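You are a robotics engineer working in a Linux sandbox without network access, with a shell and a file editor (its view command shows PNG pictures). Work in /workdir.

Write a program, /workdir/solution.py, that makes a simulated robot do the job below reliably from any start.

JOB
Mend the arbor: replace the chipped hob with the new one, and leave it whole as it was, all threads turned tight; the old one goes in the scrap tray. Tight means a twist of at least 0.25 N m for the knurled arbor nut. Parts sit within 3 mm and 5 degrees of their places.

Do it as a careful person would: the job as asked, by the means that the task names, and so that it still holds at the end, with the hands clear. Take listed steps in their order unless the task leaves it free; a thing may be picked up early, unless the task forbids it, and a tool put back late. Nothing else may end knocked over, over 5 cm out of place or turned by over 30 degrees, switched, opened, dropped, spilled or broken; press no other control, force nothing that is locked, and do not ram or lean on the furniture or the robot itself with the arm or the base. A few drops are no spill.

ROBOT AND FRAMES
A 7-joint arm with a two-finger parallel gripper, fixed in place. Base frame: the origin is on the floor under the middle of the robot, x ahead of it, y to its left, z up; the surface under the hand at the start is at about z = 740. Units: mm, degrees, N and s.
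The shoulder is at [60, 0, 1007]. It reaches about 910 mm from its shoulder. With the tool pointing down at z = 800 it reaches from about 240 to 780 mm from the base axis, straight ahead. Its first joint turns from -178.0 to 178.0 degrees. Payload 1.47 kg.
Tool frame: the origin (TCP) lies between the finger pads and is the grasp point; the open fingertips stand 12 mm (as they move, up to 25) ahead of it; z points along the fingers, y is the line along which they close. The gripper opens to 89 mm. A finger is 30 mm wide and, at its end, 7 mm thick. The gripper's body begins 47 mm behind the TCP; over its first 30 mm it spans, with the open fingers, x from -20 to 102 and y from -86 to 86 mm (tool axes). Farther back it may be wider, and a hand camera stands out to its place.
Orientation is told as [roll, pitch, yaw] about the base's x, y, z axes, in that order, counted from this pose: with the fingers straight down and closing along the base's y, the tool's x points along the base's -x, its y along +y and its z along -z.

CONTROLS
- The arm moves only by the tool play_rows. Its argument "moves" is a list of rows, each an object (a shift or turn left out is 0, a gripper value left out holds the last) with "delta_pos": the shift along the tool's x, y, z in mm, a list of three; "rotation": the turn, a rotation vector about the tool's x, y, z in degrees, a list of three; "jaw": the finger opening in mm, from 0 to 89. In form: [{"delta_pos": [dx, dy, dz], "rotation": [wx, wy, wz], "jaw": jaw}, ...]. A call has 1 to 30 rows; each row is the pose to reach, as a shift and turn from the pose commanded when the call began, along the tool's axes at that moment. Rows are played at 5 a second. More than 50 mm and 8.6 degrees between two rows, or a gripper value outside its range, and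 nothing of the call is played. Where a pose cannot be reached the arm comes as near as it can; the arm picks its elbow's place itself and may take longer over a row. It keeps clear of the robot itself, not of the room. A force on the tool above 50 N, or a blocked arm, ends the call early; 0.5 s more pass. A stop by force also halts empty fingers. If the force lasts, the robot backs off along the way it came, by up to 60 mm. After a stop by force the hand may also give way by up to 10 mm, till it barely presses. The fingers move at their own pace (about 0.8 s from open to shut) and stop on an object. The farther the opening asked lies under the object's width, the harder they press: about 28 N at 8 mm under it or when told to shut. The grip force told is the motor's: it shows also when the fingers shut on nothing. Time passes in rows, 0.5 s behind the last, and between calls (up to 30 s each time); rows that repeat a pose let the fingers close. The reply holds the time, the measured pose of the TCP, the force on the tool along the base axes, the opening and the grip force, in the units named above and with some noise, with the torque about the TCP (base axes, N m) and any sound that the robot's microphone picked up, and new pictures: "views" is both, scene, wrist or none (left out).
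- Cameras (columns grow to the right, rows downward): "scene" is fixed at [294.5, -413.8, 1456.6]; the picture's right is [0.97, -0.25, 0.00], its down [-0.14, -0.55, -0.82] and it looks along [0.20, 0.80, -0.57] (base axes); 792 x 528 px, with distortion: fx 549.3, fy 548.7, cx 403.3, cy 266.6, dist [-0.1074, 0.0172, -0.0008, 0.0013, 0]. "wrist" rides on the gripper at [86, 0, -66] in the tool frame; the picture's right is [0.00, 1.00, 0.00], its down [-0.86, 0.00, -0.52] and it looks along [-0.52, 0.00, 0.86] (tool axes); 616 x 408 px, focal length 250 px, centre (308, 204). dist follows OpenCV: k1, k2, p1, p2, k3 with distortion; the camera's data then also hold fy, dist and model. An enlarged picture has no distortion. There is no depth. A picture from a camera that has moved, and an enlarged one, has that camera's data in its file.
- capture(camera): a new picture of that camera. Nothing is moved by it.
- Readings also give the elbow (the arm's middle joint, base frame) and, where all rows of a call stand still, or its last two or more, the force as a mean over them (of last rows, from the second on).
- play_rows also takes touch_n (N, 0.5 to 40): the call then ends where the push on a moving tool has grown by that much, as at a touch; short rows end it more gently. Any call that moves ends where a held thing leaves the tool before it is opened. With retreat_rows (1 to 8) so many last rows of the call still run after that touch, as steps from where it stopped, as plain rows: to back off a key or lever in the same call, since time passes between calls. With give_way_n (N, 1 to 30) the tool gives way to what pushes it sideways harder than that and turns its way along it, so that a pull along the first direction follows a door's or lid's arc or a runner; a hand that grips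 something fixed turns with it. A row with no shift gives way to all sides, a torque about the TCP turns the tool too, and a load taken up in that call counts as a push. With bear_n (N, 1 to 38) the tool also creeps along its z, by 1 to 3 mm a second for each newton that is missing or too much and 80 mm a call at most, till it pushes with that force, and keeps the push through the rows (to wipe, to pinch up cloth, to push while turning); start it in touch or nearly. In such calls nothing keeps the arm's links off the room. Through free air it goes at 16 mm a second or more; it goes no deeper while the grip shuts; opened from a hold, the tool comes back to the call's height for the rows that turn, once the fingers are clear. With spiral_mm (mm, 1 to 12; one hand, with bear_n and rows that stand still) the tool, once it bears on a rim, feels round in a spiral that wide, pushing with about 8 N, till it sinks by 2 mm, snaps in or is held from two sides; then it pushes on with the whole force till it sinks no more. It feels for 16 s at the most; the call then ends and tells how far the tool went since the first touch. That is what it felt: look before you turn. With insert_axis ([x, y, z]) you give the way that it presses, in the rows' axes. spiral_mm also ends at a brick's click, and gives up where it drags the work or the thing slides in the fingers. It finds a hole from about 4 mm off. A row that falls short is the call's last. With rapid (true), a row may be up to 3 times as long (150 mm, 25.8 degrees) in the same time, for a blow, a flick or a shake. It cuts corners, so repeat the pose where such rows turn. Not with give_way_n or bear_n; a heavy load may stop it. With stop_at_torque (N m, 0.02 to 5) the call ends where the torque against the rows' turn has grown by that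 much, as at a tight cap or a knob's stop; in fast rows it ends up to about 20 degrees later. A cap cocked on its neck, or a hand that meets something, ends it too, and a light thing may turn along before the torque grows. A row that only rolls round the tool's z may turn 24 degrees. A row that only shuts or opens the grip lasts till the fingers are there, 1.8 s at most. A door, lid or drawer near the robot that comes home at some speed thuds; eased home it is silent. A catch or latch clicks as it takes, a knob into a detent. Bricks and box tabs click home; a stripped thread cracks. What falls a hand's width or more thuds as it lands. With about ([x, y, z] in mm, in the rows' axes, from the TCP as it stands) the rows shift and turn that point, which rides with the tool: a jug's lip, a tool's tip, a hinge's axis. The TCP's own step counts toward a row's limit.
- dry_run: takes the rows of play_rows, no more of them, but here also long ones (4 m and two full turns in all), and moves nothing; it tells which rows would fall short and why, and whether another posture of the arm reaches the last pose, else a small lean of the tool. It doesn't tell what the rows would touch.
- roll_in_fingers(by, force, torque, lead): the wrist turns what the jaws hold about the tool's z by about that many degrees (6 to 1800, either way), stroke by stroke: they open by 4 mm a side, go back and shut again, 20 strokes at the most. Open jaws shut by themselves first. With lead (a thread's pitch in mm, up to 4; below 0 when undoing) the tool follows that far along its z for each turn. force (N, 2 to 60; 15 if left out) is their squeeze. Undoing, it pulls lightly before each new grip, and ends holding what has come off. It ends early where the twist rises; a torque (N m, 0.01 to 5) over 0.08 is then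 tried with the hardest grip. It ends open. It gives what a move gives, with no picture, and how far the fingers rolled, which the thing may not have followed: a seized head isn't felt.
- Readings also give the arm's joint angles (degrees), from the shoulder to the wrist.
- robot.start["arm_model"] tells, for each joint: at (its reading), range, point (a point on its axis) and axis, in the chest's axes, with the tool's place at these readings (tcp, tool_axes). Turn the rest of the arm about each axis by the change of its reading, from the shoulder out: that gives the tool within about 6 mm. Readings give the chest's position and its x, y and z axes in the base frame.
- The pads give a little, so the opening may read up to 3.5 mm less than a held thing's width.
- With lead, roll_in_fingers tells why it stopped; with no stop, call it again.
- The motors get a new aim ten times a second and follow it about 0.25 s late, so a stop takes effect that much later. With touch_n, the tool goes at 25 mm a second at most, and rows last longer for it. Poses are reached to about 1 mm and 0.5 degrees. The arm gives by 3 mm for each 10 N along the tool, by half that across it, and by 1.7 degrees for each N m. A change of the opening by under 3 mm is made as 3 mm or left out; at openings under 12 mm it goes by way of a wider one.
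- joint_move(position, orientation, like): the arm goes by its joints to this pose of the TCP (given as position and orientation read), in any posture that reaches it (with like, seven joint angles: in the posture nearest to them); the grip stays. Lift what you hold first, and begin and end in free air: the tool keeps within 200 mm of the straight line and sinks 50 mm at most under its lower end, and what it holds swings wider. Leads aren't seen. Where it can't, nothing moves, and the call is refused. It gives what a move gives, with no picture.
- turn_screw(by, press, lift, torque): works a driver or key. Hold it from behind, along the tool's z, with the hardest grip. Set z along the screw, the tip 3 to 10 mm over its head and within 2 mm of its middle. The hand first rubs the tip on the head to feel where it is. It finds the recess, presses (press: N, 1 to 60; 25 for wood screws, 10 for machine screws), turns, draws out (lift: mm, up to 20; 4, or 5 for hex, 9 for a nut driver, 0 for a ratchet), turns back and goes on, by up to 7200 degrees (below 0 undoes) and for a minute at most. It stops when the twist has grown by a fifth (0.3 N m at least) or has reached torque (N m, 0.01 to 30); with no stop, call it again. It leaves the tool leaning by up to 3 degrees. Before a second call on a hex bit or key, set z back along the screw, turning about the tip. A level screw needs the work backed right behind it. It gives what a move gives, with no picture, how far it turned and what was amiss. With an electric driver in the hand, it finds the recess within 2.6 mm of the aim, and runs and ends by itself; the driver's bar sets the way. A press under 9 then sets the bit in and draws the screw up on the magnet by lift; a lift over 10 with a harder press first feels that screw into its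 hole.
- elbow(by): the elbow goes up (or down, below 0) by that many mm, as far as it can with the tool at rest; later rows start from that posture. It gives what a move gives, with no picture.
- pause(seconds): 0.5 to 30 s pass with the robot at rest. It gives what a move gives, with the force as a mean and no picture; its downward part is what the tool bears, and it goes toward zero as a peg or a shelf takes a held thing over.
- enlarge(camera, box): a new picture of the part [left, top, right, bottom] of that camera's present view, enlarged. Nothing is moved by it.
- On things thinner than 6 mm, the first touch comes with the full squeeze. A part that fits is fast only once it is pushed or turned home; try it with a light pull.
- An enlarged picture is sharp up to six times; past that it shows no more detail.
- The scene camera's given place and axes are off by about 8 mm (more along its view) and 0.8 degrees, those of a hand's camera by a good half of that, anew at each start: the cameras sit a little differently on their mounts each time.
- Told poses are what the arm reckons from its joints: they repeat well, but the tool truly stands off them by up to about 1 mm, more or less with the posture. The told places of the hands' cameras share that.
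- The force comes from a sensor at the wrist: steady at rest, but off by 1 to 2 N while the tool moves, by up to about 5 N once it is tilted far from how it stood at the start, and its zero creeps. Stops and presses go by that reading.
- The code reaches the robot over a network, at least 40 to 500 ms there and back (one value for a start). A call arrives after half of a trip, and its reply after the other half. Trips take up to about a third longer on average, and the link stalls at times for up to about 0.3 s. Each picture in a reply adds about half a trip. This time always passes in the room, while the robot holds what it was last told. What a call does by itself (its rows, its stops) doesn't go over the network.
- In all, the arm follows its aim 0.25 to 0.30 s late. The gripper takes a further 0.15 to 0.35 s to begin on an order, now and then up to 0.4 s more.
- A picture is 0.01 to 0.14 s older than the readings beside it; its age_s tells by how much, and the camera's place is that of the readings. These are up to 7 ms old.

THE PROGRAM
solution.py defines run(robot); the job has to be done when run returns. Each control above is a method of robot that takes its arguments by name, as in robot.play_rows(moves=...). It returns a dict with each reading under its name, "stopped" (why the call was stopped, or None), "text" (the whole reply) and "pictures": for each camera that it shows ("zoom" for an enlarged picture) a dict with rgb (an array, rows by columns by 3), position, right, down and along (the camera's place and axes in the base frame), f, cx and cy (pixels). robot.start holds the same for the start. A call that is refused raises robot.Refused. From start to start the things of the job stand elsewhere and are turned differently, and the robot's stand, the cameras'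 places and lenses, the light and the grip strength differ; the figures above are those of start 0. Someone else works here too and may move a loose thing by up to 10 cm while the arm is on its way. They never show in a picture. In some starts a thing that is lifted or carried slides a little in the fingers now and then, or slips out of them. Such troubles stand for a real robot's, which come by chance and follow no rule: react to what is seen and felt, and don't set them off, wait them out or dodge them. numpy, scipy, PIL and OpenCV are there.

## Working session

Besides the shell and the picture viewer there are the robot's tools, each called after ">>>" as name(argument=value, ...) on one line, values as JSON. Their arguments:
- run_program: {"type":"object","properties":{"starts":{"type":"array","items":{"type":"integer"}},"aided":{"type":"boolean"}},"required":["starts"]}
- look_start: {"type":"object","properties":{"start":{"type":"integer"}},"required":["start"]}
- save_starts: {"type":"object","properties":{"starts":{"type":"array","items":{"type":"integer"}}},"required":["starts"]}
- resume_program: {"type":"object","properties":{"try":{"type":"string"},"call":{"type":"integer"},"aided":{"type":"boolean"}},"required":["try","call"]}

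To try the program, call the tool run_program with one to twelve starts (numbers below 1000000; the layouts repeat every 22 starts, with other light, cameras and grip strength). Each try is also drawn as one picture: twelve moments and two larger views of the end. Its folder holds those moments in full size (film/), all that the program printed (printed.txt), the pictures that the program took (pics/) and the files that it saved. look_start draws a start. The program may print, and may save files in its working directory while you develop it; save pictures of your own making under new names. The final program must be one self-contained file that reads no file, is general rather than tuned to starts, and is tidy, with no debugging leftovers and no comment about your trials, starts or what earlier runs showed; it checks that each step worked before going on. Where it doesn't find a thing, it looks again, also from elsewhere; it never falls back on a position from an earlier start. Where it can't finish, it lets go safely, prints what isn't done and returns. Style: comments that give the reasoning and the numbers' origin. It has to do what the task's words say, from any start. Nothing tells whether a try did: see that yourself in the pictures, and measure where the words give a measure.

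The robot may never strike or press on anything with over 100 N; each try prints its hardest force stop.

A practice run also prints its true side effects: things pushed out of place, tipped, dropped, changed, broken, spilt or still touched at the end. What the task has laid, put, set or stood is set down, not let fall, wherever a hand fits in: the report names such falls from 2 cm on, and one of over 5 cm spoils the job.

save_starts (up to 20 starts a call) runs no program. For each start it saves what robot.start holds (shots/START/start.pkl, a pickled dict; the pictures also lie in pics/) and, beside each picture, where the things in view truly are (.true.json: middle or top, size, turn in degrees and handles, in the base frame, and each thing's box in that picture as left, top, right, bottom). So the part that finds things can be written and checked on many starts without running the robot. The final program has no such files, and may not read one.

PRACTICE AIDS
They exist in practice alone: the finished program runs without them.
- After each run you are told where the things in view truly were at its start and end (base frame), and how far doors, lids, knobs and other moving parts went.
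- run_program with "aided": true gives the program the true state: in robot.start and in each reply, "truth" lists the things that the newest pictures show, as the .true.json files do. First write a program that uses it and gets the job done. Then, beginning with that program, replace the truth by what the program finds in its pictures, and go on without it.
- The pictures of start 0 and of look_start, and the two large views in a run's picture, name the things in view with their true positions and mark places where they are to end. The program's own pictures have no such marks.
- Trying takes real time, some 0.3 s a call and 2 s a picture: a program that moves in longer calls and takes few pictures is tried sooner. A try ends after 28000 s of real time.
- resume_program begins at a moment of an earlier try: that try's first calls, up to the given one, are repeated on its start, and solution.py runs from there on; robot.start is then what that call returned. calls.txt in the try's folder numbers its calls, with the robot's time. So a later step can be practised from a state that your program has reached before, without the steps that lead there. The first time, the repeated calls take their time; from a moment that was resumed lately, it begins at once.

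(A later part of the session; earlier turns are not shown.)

```bash
cd /workdir; cat src/c_colour.py src/d_arm.py
```

```text
# ---------------------------------------------------------------- colours on the bench

CELL = 4.0
CELLS = np.stack(np.meshgrid(np.arange(-300, 1100, CELL), np.arange(-1000, 1000, CELL), [0.0], indexing="ij"), -1)[:, :, 0]


def tints(picture):
    """Logarithms of red and of blue over green, which don't depend on the brightness.

    They are counted from those of the green bench top, to cancel the light's cast."""
    smooth = cv2.GaussianBlur(picture.log, (0, 0), 0.8)
    tint = smooth[..., [0, 2]] - smooth[..., [1]]
    bench = (tint[..., 0] < -0.08) & (tint[..., 1] < 0) & (smooth.mean(2) > 3.5)
    return np.moveaxis(tint - (np.median(tint[bench], 0) if bench.sum() > 500 else 0), 2, 0)


def colour_map(picture, colour, z):
    """Which cells of the level plane at height z show that colour."""
    red, blue = tints(picture)
    green = (np.abs(red) < 0.14) & (np.abs(blue) < 0.15)
    mask = {"green": green,
            "not green": ~green,
            "blue": (blue > 0.27) & (red < 0.15),
            "red": (red > 0.75) & (blue > -0.1),
            "gold": (red > 0.3) & (blue < -0.36)}[colour] & (picture.log.mean(2) > 3.2)
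    return picture.sample(mask.astype(np.float32), CELLS + z * UP) > 0.5


def disc(diameter):
    return cv2.getStructuringElement(cv2.MORPH_ELLIPSE, (int(diameter / CELL) | 1,) * 2)


def room_map(mask):
    """For each cell, how far it is to the nearest one outside the mask; specks don't count."""
    mask = cv2.morphologyEx(mask.astype(np.uint8), cv2.MORPH_CLOSE, disc(12))
    return cv2.distanceTransform(mask, cv2.DIST_L2, 5) * CELL


def map_values(values, points):
    index = np.clip(np.rint((points - CELLS[0, 0])[..., :2] / CELL).astype(int), 0, np.array(values.shape) - 1)
    return values[index[..., 0], index[..., 1]]


@dataclass
class Blob:
    centre: np.ndarray       # of the smallest rectangle round it
    short: float
    long: float
    area: float
    on_bench: float          # share of green in its surroundings


def blobs(picture, colour, z):
    """Patches of a colour, taken to lie at height z."""
    mask = cv2.morphologyEx(colour_map(picture, colour, z).astype(np.uint8), cv2.MORPH_CLOSE, disc(12))
    mask = cv2.morphologyEx(mask, cv2.MORPH_OPEN, disc(12))
    green = colour_map(picture, "green", z)
    count, labels = cv2.connectedComponents(mask)
    found = []
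    for label in range(1, count):
        patch = (labels == label).astype(np.uint8)
        centre, sides, _ = cv2.minAreaRect(CELLS[patch > 0][:, :2].astype(np.float32))
        around = cv2.dilate(patch, disc(80)) > cv2.dilate(patch, disc(24))
        found.append(Blob(at_height(centre, z), min(sides) + CELL, max(sides) + CELL, patch.sum() * CELL ** 2,
                          green[around].mean() if around.any() else 0))
    return found


def arbor_candidates(picture):
    """Places that look like the arbor's foot plate, the likeliest first.

    The leaflet's blue drawing lies on white, and blue furniture beyond the bench."""
    found = [b for b in blobs(picture, "blue", BASE_TOP)
             if 5000 < b.area and b.long < 300 and b.on_bench > 0.3 and 300 < norm(b.centre[:2]) < 900]
    return [b.centre for b in sorted(found, key=lambda b: -b.area * b.on_bench)]


def tray_candidates(picture):
    """Places that look like the whole of the tray; a part of it would give a wrong middle."""
    found = [b for b in blobs(picture, "red", TRAY_RIM) if 115 < b.short and b.long < 200 and b.area > 12000]
    return [b.centre for b in sorted(found, key=lambda b: -b.area)]


# ---------------------------------------------------------------- the arm

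SHOULDER = np.array([60.0, 0.0, 1007.0])
PADS = np.array([0.0, 0.0, 5.0])        # middle of the pads in the tool frame
STRETCH = 638.0                         # by the arm model, the wrist gets 649 from the shoulder
SAFE = SHAFT_TOP + 56                   # with the TCP this high, hand and load clear the arbor


def bearing(point):
    return azimuth(point - SHOULDER)


def distance(point):
    return norm((point - SHOULDER) * FLAT)


def wrist(hand):
    """Where the forearm ends: 247 behind the TCP and 76 to the side of the shoulder."""
    along = hand.axes[:, 2]
    flange = hand.p - 247 * along
    outward = np.cross(np.cross(along, flange - SHOULDER), along)
    return flange - 76 * outward / norm(outward)


def overreach(hand):
    """How far the pose has to be drawn in before the arm reaches it with ease."""
    end = wrist(hand)
    return max(0.0, distance(end) - np.sqrt(max(STRETCH ** 2 - (end[2] - SHOULDER[2]) ** 2, 0)))


def drawn_in(hand):
    return hand.shifted(-overreach(hand) * heading(bearing(hand.p)))


def to_polar(hand):
    """Bearing, distance, height, the fingers' swing from the vertical (two numbers), and spin.

    Moving these evenly takes the hand round the robot, not through it, and since the spin
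    is nearly the last joint's angle with its sign reversed, that joint stays in its range."""
    axes = yaw(-bearing(hand.p)) @ hand.axes
    normal = np.cross(-UP, axes[:, 2])
    swing = normal / max(norm(normal), 1e-9) * np.degrees(np.arctan2(norm(normal), -axes[2, 2]))
    spin = azimuth(turn(-swing) @ axes[:, 0])
    return np.array([bearing(hand.p), distance(hand.p), hand.p[2], swing[0], swing[1], spin])


def from_polar(v):
    return Pose(at_height(SHOULDER + v[1] * heading(v[0]), v[2]), yaw(v[0]) @ turn([v[3], v[4], 0]) @ hand_axes(v[5]))


class Arm:
    """The robot's controls in terms of poses, and what the fingers hold."""

    def __init__(self, robot):
        self.robot = robot
        self.read(robot.start)
        self.aim = self.pose             # the commanded pose, from which rows are counted
        self.rest = self.force, self.torque
        self.wide = Picture(robot.start["pictures"]["wrist"])
        self.lens = self.pose.inverse() @ self.wide.told
        self.mount = Pose([0, 0, 0])
        self.part = None
        self.held = None                 # that part's pose in the tool frame

    def read(self, reply):
        self.pose = Pose(reply["position"],
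                         Rotation.from_euler("xyz", reply["orientation"], degrees=True).as_matrix() @ TOOL_DOWN)
        self.force = np.array(reply.get("mean force", reply["force"]))
        self.torque = np.array(reply["wrist_torque"])
        self.opening = reply["opening"]
        self.joints = reply["joint angles"]
        self.elbow = np.array(reply["elbow"])
        return reply.get("stopped")

    def play(self, rows, **options):
        """Play rows of (shift in base axes, turn in tool axes, opening or None).

        Returns whether a stop that the options ask for has ended the call."""
        moves = [{"delta_pos": (shift @ self.aim.axes).tolist(), "rotation": [float(angle) for angle in vector],
                  **({} if jaw is None else {"jaw": float(jaw)})} for shift, vector, jaw in rows]
        stop = self.read(self.robot.play_rows(moves=moves, **options))
        wanted = bool(stop) and "asked" in stop
        if not stop:
            self.aim = Pose(self.aim.p + rows[-1][0], self.aim.axes @ turn(rows[-1][1]))
        elif wanted and "touch_n" in options:       # the aim stays on the rows' line, here upright
            self.aim = self.aim.at(self.pose.p[2])
        else:
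            self.aim = self.pose
        self.check_load()
        if stop and not wanted:
            raise Mishap(f"the arm was stopped ({stop})")
        return wanted

    def check_load(self):
        # The pads give by 3.5 at most; empty jaws go on to 10 under the part's width.
        if self.part and self.opening < self.part.width - 5.5:
            self.part = None
            raise Mishap("it slipped out of the fingers")

    def path(self, start, goal, step):
        """Poses from start to goal, within the rows' limits of 50 mm and 8.6 degrees."""
        a, b = to_polar(start), to_polar(goal)
        a[5] = wrap(a[5] + self.joints[6]) - self.joints[6]
        if abs(wrap(b[5] - a[5])) < 30:
            b[5] = a[5] + wrap(b[5] - a[5])
        change = np.abs(b - a)
        length = norm([np.radians(change[0]) * max(a[1], b[1]), change[1], change[2]])
        angle = np.hypot(abs(b[0] + b[5] - a[0] - a[5]), norm(change[3:5])) + change[0] * max(norm(a[3:5]), norm(b[3:5])) / 57
        count = int(max(length / step, angle / 7.7)) + 1
        return [from_polar(a + (b - a) * i / count) for i in range(1, count + 1)]

    def follow(self, poses, **options):
        # Twenty rows turn by under 180 degrees, so that their rotation vectors don't wrap.
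        for i in range(0, len(poses), 20):
            rows = [(pose.p - self.aim.p, turn_vector(self.aim.axes.T @ pose.axes), None) for pose in poses[i:i + 20]]
            if self.play(rows, **options):
                return True
        return False

    def move(self, goal):
        """A short, slow move, with one more row to come to rest."""
        self.follow(self.path(self.aim, goal, 15) + [goal])

    def fly(self, goal):
        """A quick move through free air, drawn in wherever the arm is too short for it."""
        # An elbow that hangs to one side makes the first joint whirl towards its limit
        # when the upper arm passes through the vertical.
        if abs(np.cross(heading(bearing(wrist(self.pose))), self.elbow - SHOULDER)[2]) > 25:
            self.read(self.robot.elbow(by=300))
        poses = [drawn_in(pose) for pose in self.path(self.aim, goal, 38)]
        self.follow(poses + poses[-1:])
        error = self.pose.p - self.aim.p, turn_vector(self.pose.axes @ self.aim.axes.T)
        if norm(error[0]) > 5 or norm(error[1]) > 3:
            self.aim = self.pose
            raise Mishap("the arm fell short")
        # The commanded pose is never told, so the reckoned one is kept near the readings.
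        self.aim = self.aim.turned(0.3 * error[1], self.aim.p).shifted(0.3 * error[0])

    def settle(self, goal):
        """Go to a pose close by, and take out most of the millimetre that the arm misses it by."""
        self.move(goal)
        if norm(goal.p - self.pose.p) > 0.6:
            self.move(self.aim.shifted(0.7 * (goal.p - self.pose.p)))
        self.rest = self.force, self.torque

    def feel(self, z, force):
        """Go straight up or down with the TCP to height z. False if something holds it before.

        The reading is off by up to 2 N in motion, so only a repeated stop counts."""
        load = self.force
        while True:
            before = self.pose.p[2]
            if not self.follow(self.path(self.aim, self.aim.at(z), 5), touch_n=force):
                return True
            if abs(self.pose.p[2] - before) < 1.5 or norm(self.force - load) > 2 * force:
                return False

    def ease(self):
        """Give way to side forces and torques, by about the arm's own compliance."""
        force, torque = self.force - self.rest[0], self.torque - self.rest[1]
        self.move(self.aim.turned(1.7 * torque, self.aim.p).shifted(0.25 * force * FLAT))

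    def roll(self, angle, rise=0.0, step=24, first=None, last=None, **options):
        """Turn about the fingers, clockwise from above. The jaws may be set before and after."""
        count = max(int(np.ceil(abs(angle) / step)), 1)
        rows = [(UP * rise * i / count, UP * angle * i / count, None) for i in range(1, count + 1)]
        if first is not None:
            rows.insert(0, (0 * UP, 0 * UP, first))
        if last is not None:
            rows.append((UP * rise, UP * angle, last))
        return self.play(rows, **options)

    def straighten(self):
        """Bring the arm, high over the bench, into its plain posture with no joint rolled."""
        direction = bearing(self.aim.p)
        goal = from_polar([direction, 480, 1080, 0, 0, 0])
        if self.aim.p[2] < 1070:
            self.follow([drawn_in(pose) for pose in self.path(self.aim, self.aim.at(1080), 38)])
        angles = Rotation.from_matrix(goal.axes @ TOOL_DOWN).as_euler("xyz", degrees=True)
        try:
            stop = self.read(self.robot.joint_move(position=goal.p.tolist(), orientation=angles.tolist(),
                                                   like=[float(direction), 0, 0, 100, 0, 80, 0]))
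        except self.robot.Refused:
            return self.fly(goal)
        self.aim = self.pose if stop else goal
        self.check_load()

    def set_jaws(self, opening):
        self.play([(0 * UP, 0 * UP, opening)])

    def close_on(self, part):
        # The jaws press hardest when asked for 8 or more under the width.
        self.set_jaws(part.width - 10)
        if abs(self.opening - part.width) > 4:
            raise Mishap("the fingers missed it")

    def grasp(self, part, pose):
        self.close_on(part)
        self.part, self.held = part, self.pose.inverse() @ pose
        self.held.p[1] = 0               # the jaws centre it

    def release(self):
        part, self.part = self.part, None
        self.set_jaws(part.width + 20)

    @property
    def load(self):
        return self.pose @ self.held

    @property
    def underside(self):
        return (self.load @ [0, 0, -self.part.height])[2]

    def capture(self):
        return Picture(self.robot.capture(camera="wrist")["pictures"]["wrist"], self.mount)

    def zoom(self, point, radius):
        """An enlarged picture of a ball of that radius."""
        local = (self.pose @ self.lens @ self.mount).inverse() @ point
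        middle = np.clip(self.wide.centre + self.wide.focal * local[:2] / local[2], 0, self.wide.size)
        half = self.wide.focal * radius / local[2] * self.wide.size / self.wide.size[1]
        box = np.r_[np.maximum(middle - half, 0), np.minimum(middle + half, self.wide.size)]
        return Picture(self.robot.enlarge(camera="wrist", box=[int(edge) for edge in box])["pictures"]["zoom"], self.mount)

    def measure_load(self):
        """See how the part sits in the fingers by now."""
        expected = self.load
        picture = self.zoom(expected @ [0, 0, -self.part.height / 4], 40)
        pose, share = fit_in_fingers(picture, self.part, self.pose, expected)
        if share < 0.4:
            return                       # no clear sight: the guarded moves have to tell
        # The camera is good to 1 mm and 1 degree here, no better than an undisturbed grip.
        if norm(turn_vector(pose.axes @ expected.axes.T)) < 2:
            pose = Pose(pose.p, expected.axes)
        if norm(pose.p - expected.p) < 1.2:
            pose = pose.shifted((expected.p - pose.p) / 2)
        if self.part.keyed:
            turned, score = find_notch([picture], KEYWAY, pose, within=25)
            if score > 0.35:
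                pose = turned
        self.held = self.pose.inverse() @ pose
```

```bash
cd /workdir; cat src/e_scout.py
```

```text
# ---------------------------------------------------------------- looking, and finding the way

# With an upright hand, straight down is at the very edge of the picture. This tilt brings
# it near the middle and keeps the fingers and their load out of the line of sight.
LOOK_TILT = 20.0

# Balls (x, y, z, radius in the tool frame) that cover fingers, palm, camera and flange.
HAND = np.array([[0, -45, 0, 18], [0, 45, 0, 18], [0, -60, -28, 24], [0, 60, -28, 24],
                 [0, -60, -62, 28], [0, 0, -70, 30], [0, 60, -62, 28], [86, 0, -66, 26], [50, 0, -95, 25],
                 [-30, 0, -102, 28], [0, 0, -120, 45], [0, 0, -170, 45], [0, 0, -230, 50]], float)

UPRIGHT = [np.eye(3)]
LEANING = [turn(heading(side) * lean) for lean in (12, 24, 34) for side in np.linspace(0, 360, lean // 2, endpoint=False)]


def body(hand):
    """Centres and radii of balls that cover the hand and the forearm at its lowest."""
    end = wrist(hand)
    forearm = end + np.outer([0, 0.15, 0.3, 0.45], SHOULDER - end)
    return np.vstack([hand @ HAND[:, :3], forearm]), np.r_[HAND[:, 3], [60] * len(forearm)]


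class Scout:
    """Finds things with the hand camera, and knows where there is room."""

    def __init__(self, arm):
        self.arm = arm
        self.arbor = None                # pose of the shaft's end, x to the key
        self.key_known = False
        self.left_at = {}                # for each part, where its top was last
        self.bare = np.zeros(CELLS.shape[:2], bool)         # cells seen to be plain bench
        self.headroom = None             # distance to anything that may be taller than the tray
        self.spots = {}                  # for each part, its parking place

    def on_shaft(self, point):
        return norm((point - self.arbor.p) * FLAT) < 25 and point[2] > OLD_HOB.seat

    def gap(self, hand):
        """Least distance of hand and forearm from the arbor, the one tall thing in reach."""
        if self.arbor is None:
            return np.inf
        centres, radii = body(hand)
        beside = np.maximum(norm((centres - self.arbor.p) * FLAT) - 30, 0)
        over = np.maximum(centres[:, 2] - NUT.seat - NUT.height, 0)
        return (np.hypot(beside, over) - radii).min()

    def awkwardness(self, hand):
        """A cost that is 0 for an upright hand, camera outward, in easy reach and with room."""
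        *_, swing_x, swing_y, spin = to_polar(hand)
        centres, radii = body(hand)
        low = centres[:, 2] - radii < CLUTTER - 5
        crowding = np.maximum(radii - map_values(self.headroom, centres), 0)[low].sum()
        forbidden = overreach(hand) + max(0, abs(spin) - 150)
        if not self.on_shaft(hand.p):
            forbidden += max(0, 20 - self.gap(hand))
        return (spin / 60) ** 2 + (swing_x ** 2 + swing_y ** 2) / 15 ** 2 + crowding / 40 + 2 * forbidden

    def travel(self, goal):
        """Go up, across and down. Only short hops that keep off the arbor stay low."""
        arm = self.arm

        def raised(pose, floor):
            return pose.at(max(pose.p[2], floor))

        floor = CLUTTER + 40
        hop = arm.path(raised(arm.aim, floor), raised(goal, floor), 20)
        if norm((goal.p - arm.aim.p) * FLAT) > 150 or min(map(self.gap, hop)) < 20:
            floor = SAFE
        if arm.aim.p[2] < floor - 5:
            arm.fly(raised(arm.aim, floor))
        if floor == SAFE and abs(arm.joints[2]) > 100:
            arm.straighten()
        if goal.p[2] < floor - 5:
            arm.fly(raised(goal, floor))
        arm.fly(goal)

    def look_from(self, eye, spin=0.0, tilt=LOOK_TILT):
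        """Take the camera to that point, or as far over it as the arbor makes necessary."""
        eye = eye + max(0, 350 - distance(eye)) * heading(bearing(eye))     # the arm can't fold tighter
        axes = hand_axes(bearing(eye) + spin, tilt)
        hand = Pose(eye - axes @ self.arm.lens.p, axes)
        while self.gap(hand) < 20:
            hand = hand.shifted(10 * UP)
        self.travel(hand)

    def overviews(self, near):
        """Wide pictures: first from over that place, then from elsewhere."""
        for aside, nearer in ((0, 60), (0, 200), (-25, 0), (25, 0), (-55, 60), (55, 60)):
            direction = np.clip(bearing(near) + aside, -100, 100)
            self.look_from(at_height(SHOULDER + np.clip(distance(near) - nearer, 460, 720) * heading(direction), TABLE + 450))
            yield self.arm.capture()

    # ------------------------------------------------------------ the first look round

    def survey(self):
        """Find the arbor, calibrate the camera on it, and map the bare bench."""
        hints = [place for camera in ("wrist", "scene")
                 for place in arbor_candidates(Picture(self.arm.robot.start["pictures"][camera]))]
        self.arm.straighten()
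        pictures = [self.arm.wide]
        for picture in self.overviews(hints[0] if hints else self.arm.pose.p):
            pictures.append(picture)
            if any(self.calibrate(place) for place in arbor_candidates(picture)):
                break
        else:
            raise Failure("the arbor was not found")
        self.look_from(at_height(SHOULDER + 470 * heading(bearing(self.arbor.p)), TABLE + 450))
        pictures.append(self.arm.capture())
        # Each picture shows things smeared away from its camera; together they show their feet.
        self.bare = np.any([colour_map(picture, "green", TABLE) for picture in pictures], 0)
        self.headroom = room_map(self.bare | np.any([colour_map(p, "red", TRAY_FLOOR) for p in pictures], 0))
        for part in (NUT, *SPACERS, OLD_HOB):
            self.left_at[part] = at_height(self.arbor.p, part.seat + part.height)
        self.spot_for(NEW_HOB)           # it needs the most room, so it chooses first

    def calibrate(self, place):
        """Find the nut's top from five sides, and from that how the camera sits on the hand.

        The told camera pose is off by several mm, while the bores leave only tenths."""
        top, spread, sightings = at_height(place, NUT.seat + NUT.height), 40, []
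        for spin, tilt, aside, height in ((0, 20, 0, 150), (70, 20, 0, 125), (-70, 20, 0, 125), (0, 0, 70, 110), (0, 45, 0, 150)):
            self.look_from(top + aside * heading(bearing(top)) + height * UP, spin, tilt)
            picture = self.arm.zoom(top, 22 + spread)
            places = top + grid(span(spread, 0.7), span(spread, 0.7), span(9, 3))
            pose, _ = best_match([picture], face_rims(NUT), UPRIGHT, places, 0.5)
            pose, share = refine([picture], lambda eye: visible_rims(NUT, eye, loose=False), pose, [3, 3, 6] + [0.01] * 3)
            if share < 0.4:
                return False
            sightings.append((picture.told, picture.camera.inverse() @ pose.p))
            top, spread = at_height(pose.p, top[2]), 16

        def misfits(x):
            """In units of 0.3 mm. Depth, which shows only in the size, counts a quarter."""
            mount, rows = Pose(x[:3], turn(x[3:6])), []
            for told, seen in sightings:
                error, sight = (told @ mount).inverse() @ at_height(x[6:], top[2]) - seen, seen / norm(seen)
                rows.append((error - 0.75 * (error @ sight) * sight) / 0.3)
            return np.concatenate(rows + [x[:3] / 5, x[3:6] / 0.4])         # the told tolerances

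        fit = least_squares(misfits, np.r_[np.zeros(6), top[:2]])
        if np.abs(fit.fun).max() > 4:    # a wrong match, or the arbor was moved meanwhile
            return False
        self.arm.mount = Pose(fit.x[:3], turn(fit.x[3:6]))
        self.arbor = Pose(at_height(fit.x[6:], SHAFT_TOP), yaw(bearing(top) + 180))
        return True

    # ------------------------------------------------------------ parking places

    def spot_for(self, part):
        """A place on bare bench near the arbor. It is kept for the part from then on."""
        if part not in self.spots:
            room, reach = room_map(self.bare), distance(CELLS)
            outward = (CELLS - SHOULDER) * FLAT / np.maximum(reach, 1)[..., None]
            arbor = (self.arbor.p - SHOULDER) * FLAT
            away = norm((CELLS - self.arbor.p) * FLAT)
            # Behind the arbor, the forearm would have to pass over it.
            passing = np.where(outward @ arbor < reach, np.abs(np.cross(outward, arbor)[..., 2]), away)
            lacks = [(75 if part.teeth else 60) - room, 185 - away, 150 - passing, reach - 600, (450 if part.teeth else 370) - reach]
            if part.teeth:               # the tilted hand lies low over the bench on the near side
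                lacks.append(70 - map_values(room, CELLS - 75 * outward))
            cost = np.where(room > 42, away + 10 * np.maximum(lacks, 0).sum(0), np.inf)
            best = np.unravel_index(cost.argmin(), cost.shape)
            if not np.isfinite(cost[best]):
                raise Failure("there is no room on the bench")
            self.spots[part] = CELLS[best] + TABLE * UP
            self.bare &= norm(CELLS - CELLS[best] + (40 * outward[best] if part.teeth else 0)) > (70 if part.teeth else 25)
        return self.spots[part]

    def clear_spot_for(self, part):
        """The part's parking place, once a look has shown that nothing was put there since."""
        for _ in range(4):
            spot = self.spot_for(part)
            self.look_from(at_height(spot - 30 * heading(bearing(spot)), SAFE + 95))
            if map_values(room_map(colour_map(self.arm.capture(), "green", TABLE)), spot) > 36:
                return spot
            del self.spots[part]
        raise Failure("there is no room on the bench")

    def find_tray(self):
        for picture in self.overviews(self.left_at.get("tray", self.arbor.p)):
            for place in tray_candidates(picture):
                self.left_at["tray"] = place
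                return place
        raise Failure("the scrap tray was not found")

    # ------------------------------------------------------------ the arbor and the parts

    def arbor_guesses(self):
        yield self.arbor.p, 12
        for picture in self.overviews(self.arbor.p):
            for place in arbor_candidates(picture):
                yield at_height(place, SHAFT_TOP), 40

    def locate_arbor(self):
        """Measure the shaft's end and the key anew."""
        if self.on_shaft(self.left_at[MEDIUM_RING]):        # it hides the key but shows a keyway
            mark = notch(11.6, 14.3, 3.1, MEDIUM_RING.seat + MEDIUM_RING.height - SHAFT_TOP)
        else:
            mark = KEY
        for guess, spread in self.arbor_guesses():
            for side in (0, 90, -90, 180):                  # the key shows only from its own side
                self.look_from(guess + 30 * self.arbor.axes @ heading(side) + 145 * UP)
                picture = self.arm.zoom(guess - 20 * UP, 22 + spread)
                places = guess + grid(span(spread, 0.6), span(spread, 0.6), [0])
                pose, _ = best_match([picture], SHAFT_END, [self.arbor.axes], places, 0.4)
                pose, share = refine([picture], lambda eye: SHAFT_END, pose, [2, 2] + [0.01] * 4)
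                if share < 0.5:
                    break
                self.key_known &= norm(pose.p - self.arbor.p) < 3
                turned, score = find_notch([picture], mark, pose, 8 if self.key_known else 180)
                self.arbor_is_at(turned if score > 0.35 else pose)
                self.key_known |= score > 0.35
                if self.key_known:
                    return
                guess, spread = pose.p, 12
        raise Failure("the arbor's shaft and key were not found")

    def arbor_is_at(self, pose):
        for part, place in self.left_at.items():
            if self.on_shaft(place):
                self.left_at[part] = at_height(pose.p, place[2])
        self.arbor = Pose(at_height(pose.p, SHAFT_TOP), yaw(azimuth(pose.axes[:, 0])))

    def on_arbor(self, part):
        """Pose of the part if it is the topmost on the shaft. Its height shows from the side."""
        self.locate_arbor()
        seat = self.arbor.at(part.seat + part.height)
        places = seat.p + np.outer(np.arange(-4, SHAFT_TOP - part.seat + 1, 0.4), UP)
        for side in (90, -90):
            self.look_from(self.arbor.p + 80 * heading(bearing(seat.p) + side) + 140 * UP)
            picture = self.arm.zoom(places.mean(0), 30 + 0.2 * (SHAFT_TOP - part.seat))
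            rims = np.concatenate([circle(part.face - CHAMFER), circle(part.face, -CHAMFER)])
            pose, score = best_match([picture], rims, [seat.axes], places, 0.3)
            if score > 0.25:
                return seat if pose.p[2] < seat.p[2] + 2 else pose
        return None

    def inspect(self, part, guess, spread):
        """Pose of a part whose top is near the guess, from two sides; None if it isn't there."""
        loose = guess[2] < NUT.seat
        across = heading(bearing(guess) + 90)
        pictures = []
        for side in (-40, 40):
            self.look_from(at_height(guess + side * across, max(guess[2] + 145, TABLE + 195)))
            pictures.append(self.arm.zoom(guess, part.width / 2 + spread))
        for orientations in (UPRIGHT, LEANING):
            places = guess + grid(span(spread, 0.8), span(spread, 0.8), span(6, 6))
            pose, _ = best_match(pictures[:1], face_rims(part), orientations, places, 0.6)
            # The first picture gives a line of sight, the second the place along it.
            sight = (pose.p - pictures[0].camera.p) / norm(pose.p - pictures[0].camera.p)
            places = pose.p + grid(span(16, 0.8), span(0.8, 0.4), span(0.8, 0.4)) @ [sight, across, np.cross(UP, across)]
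            pose, _ = best_match(pictures, face_rims(part), orientations, places, 0.4)
            pose, share = refine(pictures, lambda eye: visible_rims(part, eye, loose), pose, [2, 2, 3, 4, 4, 0.01])
            if share > 0.5:
                break
        else:
            return None
        if pose.lean < 4:                # within what two close views can tell
            pose = Pose(pose.p)
        if part.keyed:
            pose, score = find_notch(pictures, KEYWAY, pose)
            if score < 0.3:
                return None
        return pose

    def guesses(self, part):
        """Where to look for a part's top, and how far around: the likeliest place first."""
        if part in self.left_at:
            yield self.left_at[part], 12
        near = self.left_at.get(part, self.arbor.p)
        for picture in self.overviews(near):
            others = [place for other, place in self.left_at.items() if other is not part] + [self.arbor.p]
            found = [b for b in blobs(picture, "gold" if part is NEW_HOB else "not green", TABLE + 0.8 * part.height)
                     if 0.45 * part.width < b.short and b.long < 2 * part.width and 250 < distance(b.centre) < 820
                     and b.on_bench > 0.1 and min(norm((b.centre - place) * FLAT) for place in others) > 35]
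            for blob in sorted(found, key=lambda b: abs(b.short - part.width) + 0.05 * norm((b.centre - near) * FLAT))[:3]:
                yield at_height(blob.centre, TABLE + part.height + 6), 28
            if part is NUT:              # it may have been moved along with the arbor
                for place in arbor_candidates(picture):
                    yield at_height(place, NUT.seat + NUT.height + 3), 40

    def find(self, part):
        """Pose of the part, on the shaft or on the bench."""
        pose = None
        if part.keyed and part in self.left_at and self.on_shaft(self.left_at[part]):
            pose = self.on_arbor(part)
            if pose is None:
                self.left_at[part] = at_height(self.arbor.p, TABLE + part.height)
        for guess, spread in self.guesses(part) if pose is None else ():
            pose = self.inspect(part, guess, spread)
            if pose is not None:
                break
        if pose is None:
            raise Failure(f"the {part.name} was not found")
        if part is NUT and pose.p[2] > SHAFT_TOP:
            self.arbor_is_at(Pose(pose.p, self.arbor.axes))
        self.left_at[part] = pose.p
        return pose
```

```bash
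cd /workdir; cat src/f_job.py; cat dev/shim.py dev/build.sh dev/sm.sh
```

```text
# ---------------------------------------------------------------- the job

NUT_START = NUT.seat + 7     # height of the nut's underside where the thread begins to bite
STROKE = 320.0               # what the last joint, with its range of 350, turns in one go
TIGHT = 0.42                 # N m: well over the 0.25 asked, even with the sensor's 0.05 of noise


def grip_on(part, direction, tilt):
    """The hand's pose in the part's frame. A tilted pad dips with its corner, 16 off its middle."""
    axes = hand_axes(direction, tilt)
    hold = part.hold + (0 if part.teeth else 16 * abs(np.sin(np.radians(tilt))))
    return Pose((hold - part.height) * UP - axes @ PADS, axes)


class Job:
    def __init__(self, robot):
        self.arm = Arm(robot)
        self.scout = Scout(self.arm)
        self.tightened = False
        self.steps = [(self.remove, part) for part in (NUT, *SPACERS, OLD_HOB)]
        self.steps += [(self.refit, part) for part in (NEW_HOB, *SPACERS[::-1], NUT)]

    def mend(self):
        """Each step looks where its part is and takes it a stage on, till it reports success."""
        self.scout.survey()
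        while self.steps:
            step, part = self.steps[0]
            for _ in range(8):
                try:
                    if step(part):
                        break
                except Mishap as mishap:
                    print(f"{part.name}: {mishap}; looking again")
                    self.free_hand(part)
            else:
                raise Failure(f"the {part.name} would not go where it belongs")
            del self.steps[0]

    def free_hand(self, part):
        """After a mishap: let go of the part where it is safe, and get the hand up and clear."""
        arm, scout = self.arm, self.scout
        if arm.part and scout.on_shaft(arm.load.p) and arm.underside < SHAFT_TOP - 2:
            self.let_go()
        elif arm.part:
            self.park()
        else:
            if arm.opening < part.width - 5:                # it has fallen somewhere under the hand
                scout.left_at[part] = arm.pose.p if scout.on_shaft(arm.pose.p) else at_height(arm.pose.p, TABLE + part.height)
            arm.set_jaws(part.width + 20)
        arm.straighten()

    # ------------------------------------------------------------ taking and setting down

    def best_grip(self, part, poses, tilts):
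        """The grip that suits all these poses of the part best, and its cost.

        A hob has flats for the pads only across opposite teeth, which begin at its keyway."""
        tips = np.array([[x, y * (part.width / 2 + 18), 22] for x in (-15, 15) for y in (-1, 1)])

        def cost(grip):
            hands = [pose @ grip for pose in poses]
            digging = max(0, TABLE + 1 - (hands[0] @ tips)[:, 2].min())
            return sum(map(self.scout.awkwardness, hands)) + 2 * digging

        step = 360 // part.teeth if part.teeth else 8
        grip = min((grip_on(part, direction, tilt) for direction in range(0, 360, step) for tilt in tilts), key=cost)
        return grip, cost(grip)

    def reach(self, part, pose, grip):
        """Come down round the part with open fingers."""
        arm, hand = self.arm, pose @ grip
        over = hand.at(SHAFT_TOP + 38 if self.scout.on_shaft(pose.p) else CLUTTER + 25)
        arm.set_jaws(part.width + 22)
        self.scout.travel(over)
        arm.settle(over)
        if not arm.feel(hand.p[2], 3):
            raise Mishap("something is in the fingers' way")
        arm.settle(hand)

    def pick(self, part, pose, grip):
        self.reach(part, pose, grip)
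        self.arm.grasp(part, pose)
        self.arm.fly(self.arm.aim.at(CLUTTER + 45))
        self.arm.measure_load()

    def hand_for(self, pose):
        return pose @ self.arm.held.inverse()

    def easiest(self, top):
        """The held part upright with its top at that point, turned as suits the hand best."""
        return min((Pose(top, yaw(angle)) for angle in range(0, 360, 6)),
                   key=lambda pose: self.scout.awkwardness(self.hand_for(pose)))

    def set_down(self, pose):
        arm, hand = self.arm, self.hand_for(pose)
        self.scout.travel(hand.shifted(45 * UP))            # well over the tray's rim
        touched = not arm.feel(hand.p[2] - 12, 2)
        if not touched or arm.pose.p[2] > hand.p[2] + 18:
            raise Mishap("it met no level place to stand on")
        self.let_go()

    def let_go(self):
        arm = self.arm
        self.scout.left_at[arm.part] = arm.load.p
        clear = SHAFT_TOP + 36 if self.scout.on_shaft(arm.load.p) else arm.aim.p[2] + 45
        arm.release()
        arm.follow(arm.path(arm.aim, arm.aim.at(clear), 15))

    def park(self):
        part = self.arm.part
        self.set_down(self.easiest(self.scout.clear_spot_for(part) + part.height * UP))

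    # ------------------------------------------------------------ along the shaft

    def over_shaft(self, part):
        return self.scout.arbor.at(SHAFT_TOP + 8 + part.height)

    def wriggle(self, sense):
        """Free a part that sticks on its way up (+1) or down (-1). True once it moves on."""
        arm = self.arm
        z, depth = arm.pose.p[2], arm.underside
        twist = np.sign(arm.torque[2] - arm.rest[1][2]) or 1
        arm.ease()
        still = np.zeros(3)
        shifts = [(size * heading(side), still) for size in (1.2, 2.4) for side in range(0, 360, int(108 / size))]
        turns = [(still, way * twist * angle * UP) for angle in range(2, 13, 2) for way in (1, -1)]
        rocks = [(still, 0.8 * heading(side)) for side in range(0, 360, 90)]
        if sense < 0 and depth > KEY_TOP + 3:               # on the shaft's end or its shoulder
            trials, push = shifts + rocks, 4
        elif sense < 0 and depth > KEY_TOP - 4:             # on the key
            trials, push = turns + rocks, 4
        else:                                               # wedged
            trials, push = rocks + turns[:2], 7
        start, centre = arm.aim.at(z + sense * push), arm.load.p
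        for shift, vector in [(still, still)] + trials:
            arm.move(start.turned(vector, centre).shifted(shift))
            if sense * (arm.pose.p[2] - z) > 2:
                return True
        arm.move(start.at(z))
        return False

    def slide(self, height, sense):
        """Take the held part along the shaft till its underside is at that height.

        The arbor isn't fixed and slides at about 10 N, so the part is coaxed, not forced."""
        arm = self.arm
        for _ in range(20):
            arm.feel(arm.pose.p[2] + height - arm.underside + 3 * sense, 5)
            if sense * (height - arm.underside) < 1.3:
                return
            if not self.wriggle(sense):
                break
        if sense * (height - arm.underside) > 3:
            raise Mishap("it sticks on the shaft")

    def put_on(self, height):
        """Bring the held part over the shaft, keyway to key, and slide it down to that height."""
        arm, part = self.arm, self.arm.part
        self.scout.locate_arbor()
        pose = self.over_shaft(part)
        if not part.keyed:
            pose = self.easiest(pose.p)
        self.scout.travel(self.hand_for(pose).shifted(12 * UP))
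        arm.measure_load()
        hand = self.hand_for(pose)
        if overreach(hand) > 8 or abs(to_polar(hand)[5]) > 150:
            raise Mishap("it sits badly in the fingers")
        arm.settle(hand)
        self.slide(height, -1)
        self.let_go()

    # ------------------------------------------------------------ the nut

    def regrip_nut(self, joint, z):
        """Open, wind the last joint to that angle, and grip again with the TCP at height z."""
        arm = self.arm
        arm.roll(joint - arm.joints[6], z - arm.aim.p[2], first=NUT.width + 12, last=NUT.width - 10)
        if abs(arm.opening - NUT.width) > 4:
            raise Mishap("the fingers missed it")

    def nut_grip(self, pose):
        """The nut's pose without lean, and an upright grip on it."""
        return Pose(pose.p, yaw(bearing(pose.p))), grip_on(NUT, 0, 0)

    def unscrew(self, pose):
        arm = self.arm
        pose, grip = self.nut_grip(pose)
        self.reach(NUT, pose, grip)
        rise, free = PITCH * STROKE / 360, NUT_START + NUT.height
        for stroke in range(12):
            top = min(pose.p[2] + stroke * rise, free)
            self.regrip_nut(STROKE / 2, top + grip.p[2])
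            arm.roll(-STROKE, rise)
            if top > free - 3.5:         # a light pull tells whether the thread still holds
                start, z = arm.aim, arm.pose.p[2]
                arm.move(start.shifted(4 * UP))
                if arm.pose.p[2] > z + 2.5:
                    return arm.grasp(NUT, arm.pose @ grip.inverse())
                arm.move(start)
        raise Mishap("it does not come off the thread")

    def screw_on(self, pose):
        arm = self.arm
        seated = NUT.seat + NUT.height
        pose, grip = self.nut_grip(pose)
        self.reach(NUT, pose, grip)
        z, rise = seated + grip.p[2] + 3, PITCH * STROKE / 360
        for stroke in range(12):
            self.regrip_nut(-STROKE / 2, z)
            # The hand sinks a little faster than the thread, to make it bite. It slows down
            # near the seat, as the stop comes about a row late.
            slow = pose.p[2] - (stroke + 1) * rise < seated + 1.5
            if arm.roll(STROKE, -rise - 1.5, step=12 if slow else 24, stop_at_torque=0.15):
                break
        else:
            raise Mishap("the thread does not bite")
        self.regrip_nut(-STROKE / 2 + 100, z)
        for _ in range(30):
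            arm.roll(3, step=1.5)
            if arm.torque[2] > TIGHT:
                break
        else:
            raise Mishap("it does not get tight")
        self.tightened = True
        arm.set_jaws(NUT.width + 20)
        self.scout.left_at[NUT] = at_height(pose.p, seated)
        arm.move(arm.aim.at(SHAFT_TOP + 36))

    # ------------------------------------------------------------ the steps

    def remove(self, part):
        """Take the part off the arbor, and park or scrap it."""
        arm, scout = self.arm, self.scout
        pose = scout.find(part)
        if not scout.on_shaft(pose.p):
            self.pick(part, pose, self.best_grip(part, [pose], span(32, 4))[0])
        else:
            if part is NUT:
                self.unscrew(pose)
            else:
                self.take_on_shaft(part, pose)
            self.slide(SHAFT_TOP + 5, +1)
            arm.measure_load()
        if part is not OLD_HOB:
            self.park()
            return True
        self.set_down(self.easiest(at_height(scout.find_tray(), TRAY_FLOOR + part.height)))
        # The tray's shorter inner side leaves the hob 35 mm either way.
        return norm((scout.find_tray() - scout.left_at[part]) * FLAT) < 40

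    def take_on_shaft(self, part, pose):
        tilts = [HOB_TILT] if part.teeth else range(0, 17, 4)
        self.reach(part, pose, self.best_grip(part, [self.over_shaft(part)], tilts)[0])
        self.arm.grasp(part, pose)
        self.arm.ease()

    def refit(self, part):
        """Take the part a stage on towards its seat. True once it is seen to sit there."""
        pose = self.scout.find(part)
        if not self.scout.on_shaft(pose.p):
            self.fetch(part, pose)
        elif pose.p[2] < part.seat + part.height + (1 if part.keyed else 2.8) and (part.keyed or self.tightened):
            return True
        elif part is NUT:
            self.screw_on(pose)
        else:
            self.take_on_shaft(part, pose)
            self.slide(part.seat, -1)
            self.let_go()
        return False

    def fetch(self, part, pose):
        """Bring a part from the bench onto the shaft, or first to where a hob can be taken low."""
        scout, goal = self.scout, self.over_shaft(part)
        if part is NUT:
            goal = Pose(goal.p, yaw(bearing(goal.p) - bearing(pose.p)) @ pose.axes)
        grip, _ = self.best_grip(part, [pose, goal], [HOB_TILT] if part.teeth else range(0, 17, 4))
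        if part.teeth:
            spot = scout.spot_for(part)
            spins = [abs(to_polar(place @ grip)[5]) for place in (pose, goal)]
            if norm((pose.p - spot) * FLAT) > 20 or pose.lean > 2 or max(spins) > 35:
                return self.stage(part, pose)
        self.pick(part, pose, grip)
        self.put_on(NUT_START if part is NUT else part.seat)

    def stage(self, part, pose):
        """Take a hob from above and stand it on its spot, turned as the low grip needs it."""
        scout, goal = self.scout, self.over_shaft(part)
        low, _ = self.best_grip(part, [goal], [HOB_TILT])

        def staged(spot):
            return Pose(spot + part.height * UP, yaw(bearing(spot) - azimuth(low.axes[:, 0])))

        self.pick(part, pose, self.best_grip(part, [pose, staged(scout.spot_for(part))], span(32, 4))[0])
        self.set_down(staged(scout.clear_spot_for(part)))


def run(robot):
    job = Job(robot)
    try:
        job.mend()
        print("The arbor is whole again with the new hob, and the old one is in the scrap tray.")
    except (Failure, robot.Refused) as trouble:
        print(f"Stopped: {trouble}.")
        print("Not done:", ", ".join(f"{step.__name__} the {part.name}" for step, part in job.steps))
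        try:
            job.free_hand(job.steps[0][1])
        except (Failure, robot.Refused) as trouble:
            print(f"The hand could not be cleared: {trouble}.")


# ======== development only: logging
import time as _t, traceback as _tb
np.set_printoptions(precision=1, suppress=True, linewidth=220)
_log = open("log.txt", "w"); _st = {"n": 0, "truth": {}, "pic": 0}
def L(*a): print(*a, file=_log, flush=True)
_N = {"nut": "knurled arbor nut", "medium ring": "medium spacing ring", "bush": "running bush", "long ring": "long spacing ring", "chipped hob": "chipped hob", "new hob": "hob"}
class _R:
    def __init__(s, r): s._r = r; s.start = r.start; s.Refused = r.Refused; s._see(r.start)
    def _see(s, rep):
        for t in rep.get("truth") or []:
            if "centre" in t:
                old = _st["truth"].get(t["name"]); _st["truth"][t["name"]] = t
                if old and t["name"] in ("milling arbor", "scrap tray") and (norm(np.subtract(old["centre"], t["centre"])) > 1.5 or abs(wrap(old["yaw"] - t["yaw"])) > 1.5): L("!! MOVED", t["name"], old["centre"], old["yaw"], t["centre"], t["yaw"])
    def __getattr__(s, name):
        def call(**kw):
            rep = getattr(s._r, name)(**kw); _st["n"] += 1; s._see(rep)
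            if name in ("play_rows", "joint_move", "elbow"):
                o = " ".join(f"{k[:5]}={v}" for k, v in kw.items() if k in ("touch_n", "stop_at_torque"))
                import sys
                f = sys._getframe(1); names = []
                while f and len(names) < 3:
                    if f.f_code.co_name not in ("play", "follow", "w", "<listcomp>", "<genexpr>"): names.append(f.f_code.co_name)
                    f = f.f_back
                stop = (rep["stopped"] or "").replace("the force on the tool changed by as much as was asked", "touch").split("; the commanded")[0].replace("stopped in row", "@")
                L(f"  .{_st['n']} {name if name != 'play_rows' else ''}{'<'.join(names)} {o} p{np.array(rep['position'])} F{np.array(rep.get('mean force', rep['force']))} T{rep['wrist_torque']} {rep['opening']} j{[int(j) for j in rep['joint angles']]} t{rep['time']:.0f} {stop}")
                if "heard" in rep["text"]: L("!!", [l for l in rep["text"].split("\n") if "heard" in l])
            else:
                _st["pic"] += 1; L(f"  .{_st['n']} {name} pic{_st['pic']}")
            return rep
        return call
def _cmp(part, pose):
    t = _st["truth"].get(_N[part.name])
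    if pose is None or t is None: return f"truth {t and (t['centre'], t['yaw'], t['tilt'])}"
    return f"p{pose.p} lean {pose.lean:.1f} err{pose @ [0, 0, -part.height / 2] - t['centre']} yaw{wrap(azimuth(pose.axes[:, 0]) - t['yaw']):.1f} tilt {t['tilt']}"
def _wrap(owner, name, after=None, before=None):
    f = getattr(owner, name) if owner else globals()[name]
    def w(*a, **k):
        if before: before(*a, **k)
        r = f(*a, **k)
        if after: after(r, *a, **k)
        return r
    w.__name__ = name
    setattr(owner, name, w) if owner else globals().__setitem__(name, w)
for _n in ("best_match", "refine", "find_notch"):
    _wrap(None, _n, lambda r, *a, n=_n, **k: L(f"    {n} {r[0].p} lean{r[0].lean:.1f} yaw{azimuth(r[0].axes[:, 0]):.1f} {r[1]:.2f}"))
_wrap(Scout, "calibrate", lambda r, s, p: L("* calibrate", r, s.arm.mount.p, turn_vector(s.arm.mount.axes), s.arbor and s.arbor.p, _st["truth"].get("milling arbor", {}).get("centre")))
_wrap(Scout, "inspect", lambda r, s, part, g, sp: L("* inspect", part.name, g, _cmp(part, r)))
_wrap(Scout, "on_arbor", lambda r, s, part: L("* on_arbor", part.name, _cmp(part, r)))
_wrap(Scout, "locate_arbor", lambda r, s: L("* arbor", s.arbor.p, round(azimuth(s.arbor.axes[:, 0]), 1), [(t["centre"], wrap(t["yaw"] - 90)) for n, t in _st["truth"].items() if n == "milling arbor"]))
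_wrap(Scout, "find_tray", lambda r, s: L("* tray", r, _st["truth"].get("scrap tray", {}).get("centre")))
_wrap(Scout, "clear_spot_for", lambda r, s, part: L("* spot", part.name, r))
_wrap(Arm, "measure_load", lambda r, s: L("* load", s.part.name, "shift", s.held.p - _st["held"].p, "turn", turn_vector(s.held.axes @ _st["held"].axes.T), _cmp(s.part, s.load)), lambda s: _st.__setitem__("held", s.held))
_wrap(Job, "wriggle", lambda r, s, sense: L("* wriggle done", r, round(s.arm.underside, 1)), lambda s, sense: L("* wriggle", s.arm.part.name, sense, round(s.arm.underside, 1)))
_wrap(Job, "slide", lambda r, s, h, sense: L("* slid", s.arm.part.name, h, round(s.arm.underside, 1)))
_wrap(Job, "best_grip", lambda r, s, part, poses, tilts: L("* grip", part.name, [to_polar(p @ r[0]) for p in poses], round(r[1], 1)))
for _n in ("remove", "refit", "free_hand"):
    _wrap(Job, _n, None, lambda s, part, n=_n: L("==", n, part.name, "call", _st["n"]))
_run = run
_print = print
def print(*a, **k):
    _print(*a, **k)
    if "file" not in k: _print("!!", *a, file=_log, flush=True)
def run(robot):
    t0 = _t.process_time()
    try: _run(_R(robot))
    except Exception:
        L(_tb.format_exc()); print(_tb.format_exc()[-600:])
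    L("== end calls", _st["n"], "pics", _st["pic"], "cpu", round(_t.process_time() - t0))
#!/bin/bash
cd /workdir
cat src/[a-z]_*.py > solution.py
[ "$1" = final ] || cat dev/shim.py >> solution.py
python3 -c "import ast;ast.parse(open('solution.py').read())" && python3 -m pyflakes solution.py 2>/dev/null; wc -l solution.py
#!/bin/bash
# summary of a run's log: only the noteworthy lines
for d in "$@"; do echo "### $d"; grep -h '^!!\|^== end\|^\* wriggle\|Traceback\|Error' $d/log.txt | cut -c1-160 | head -n 30; done
```

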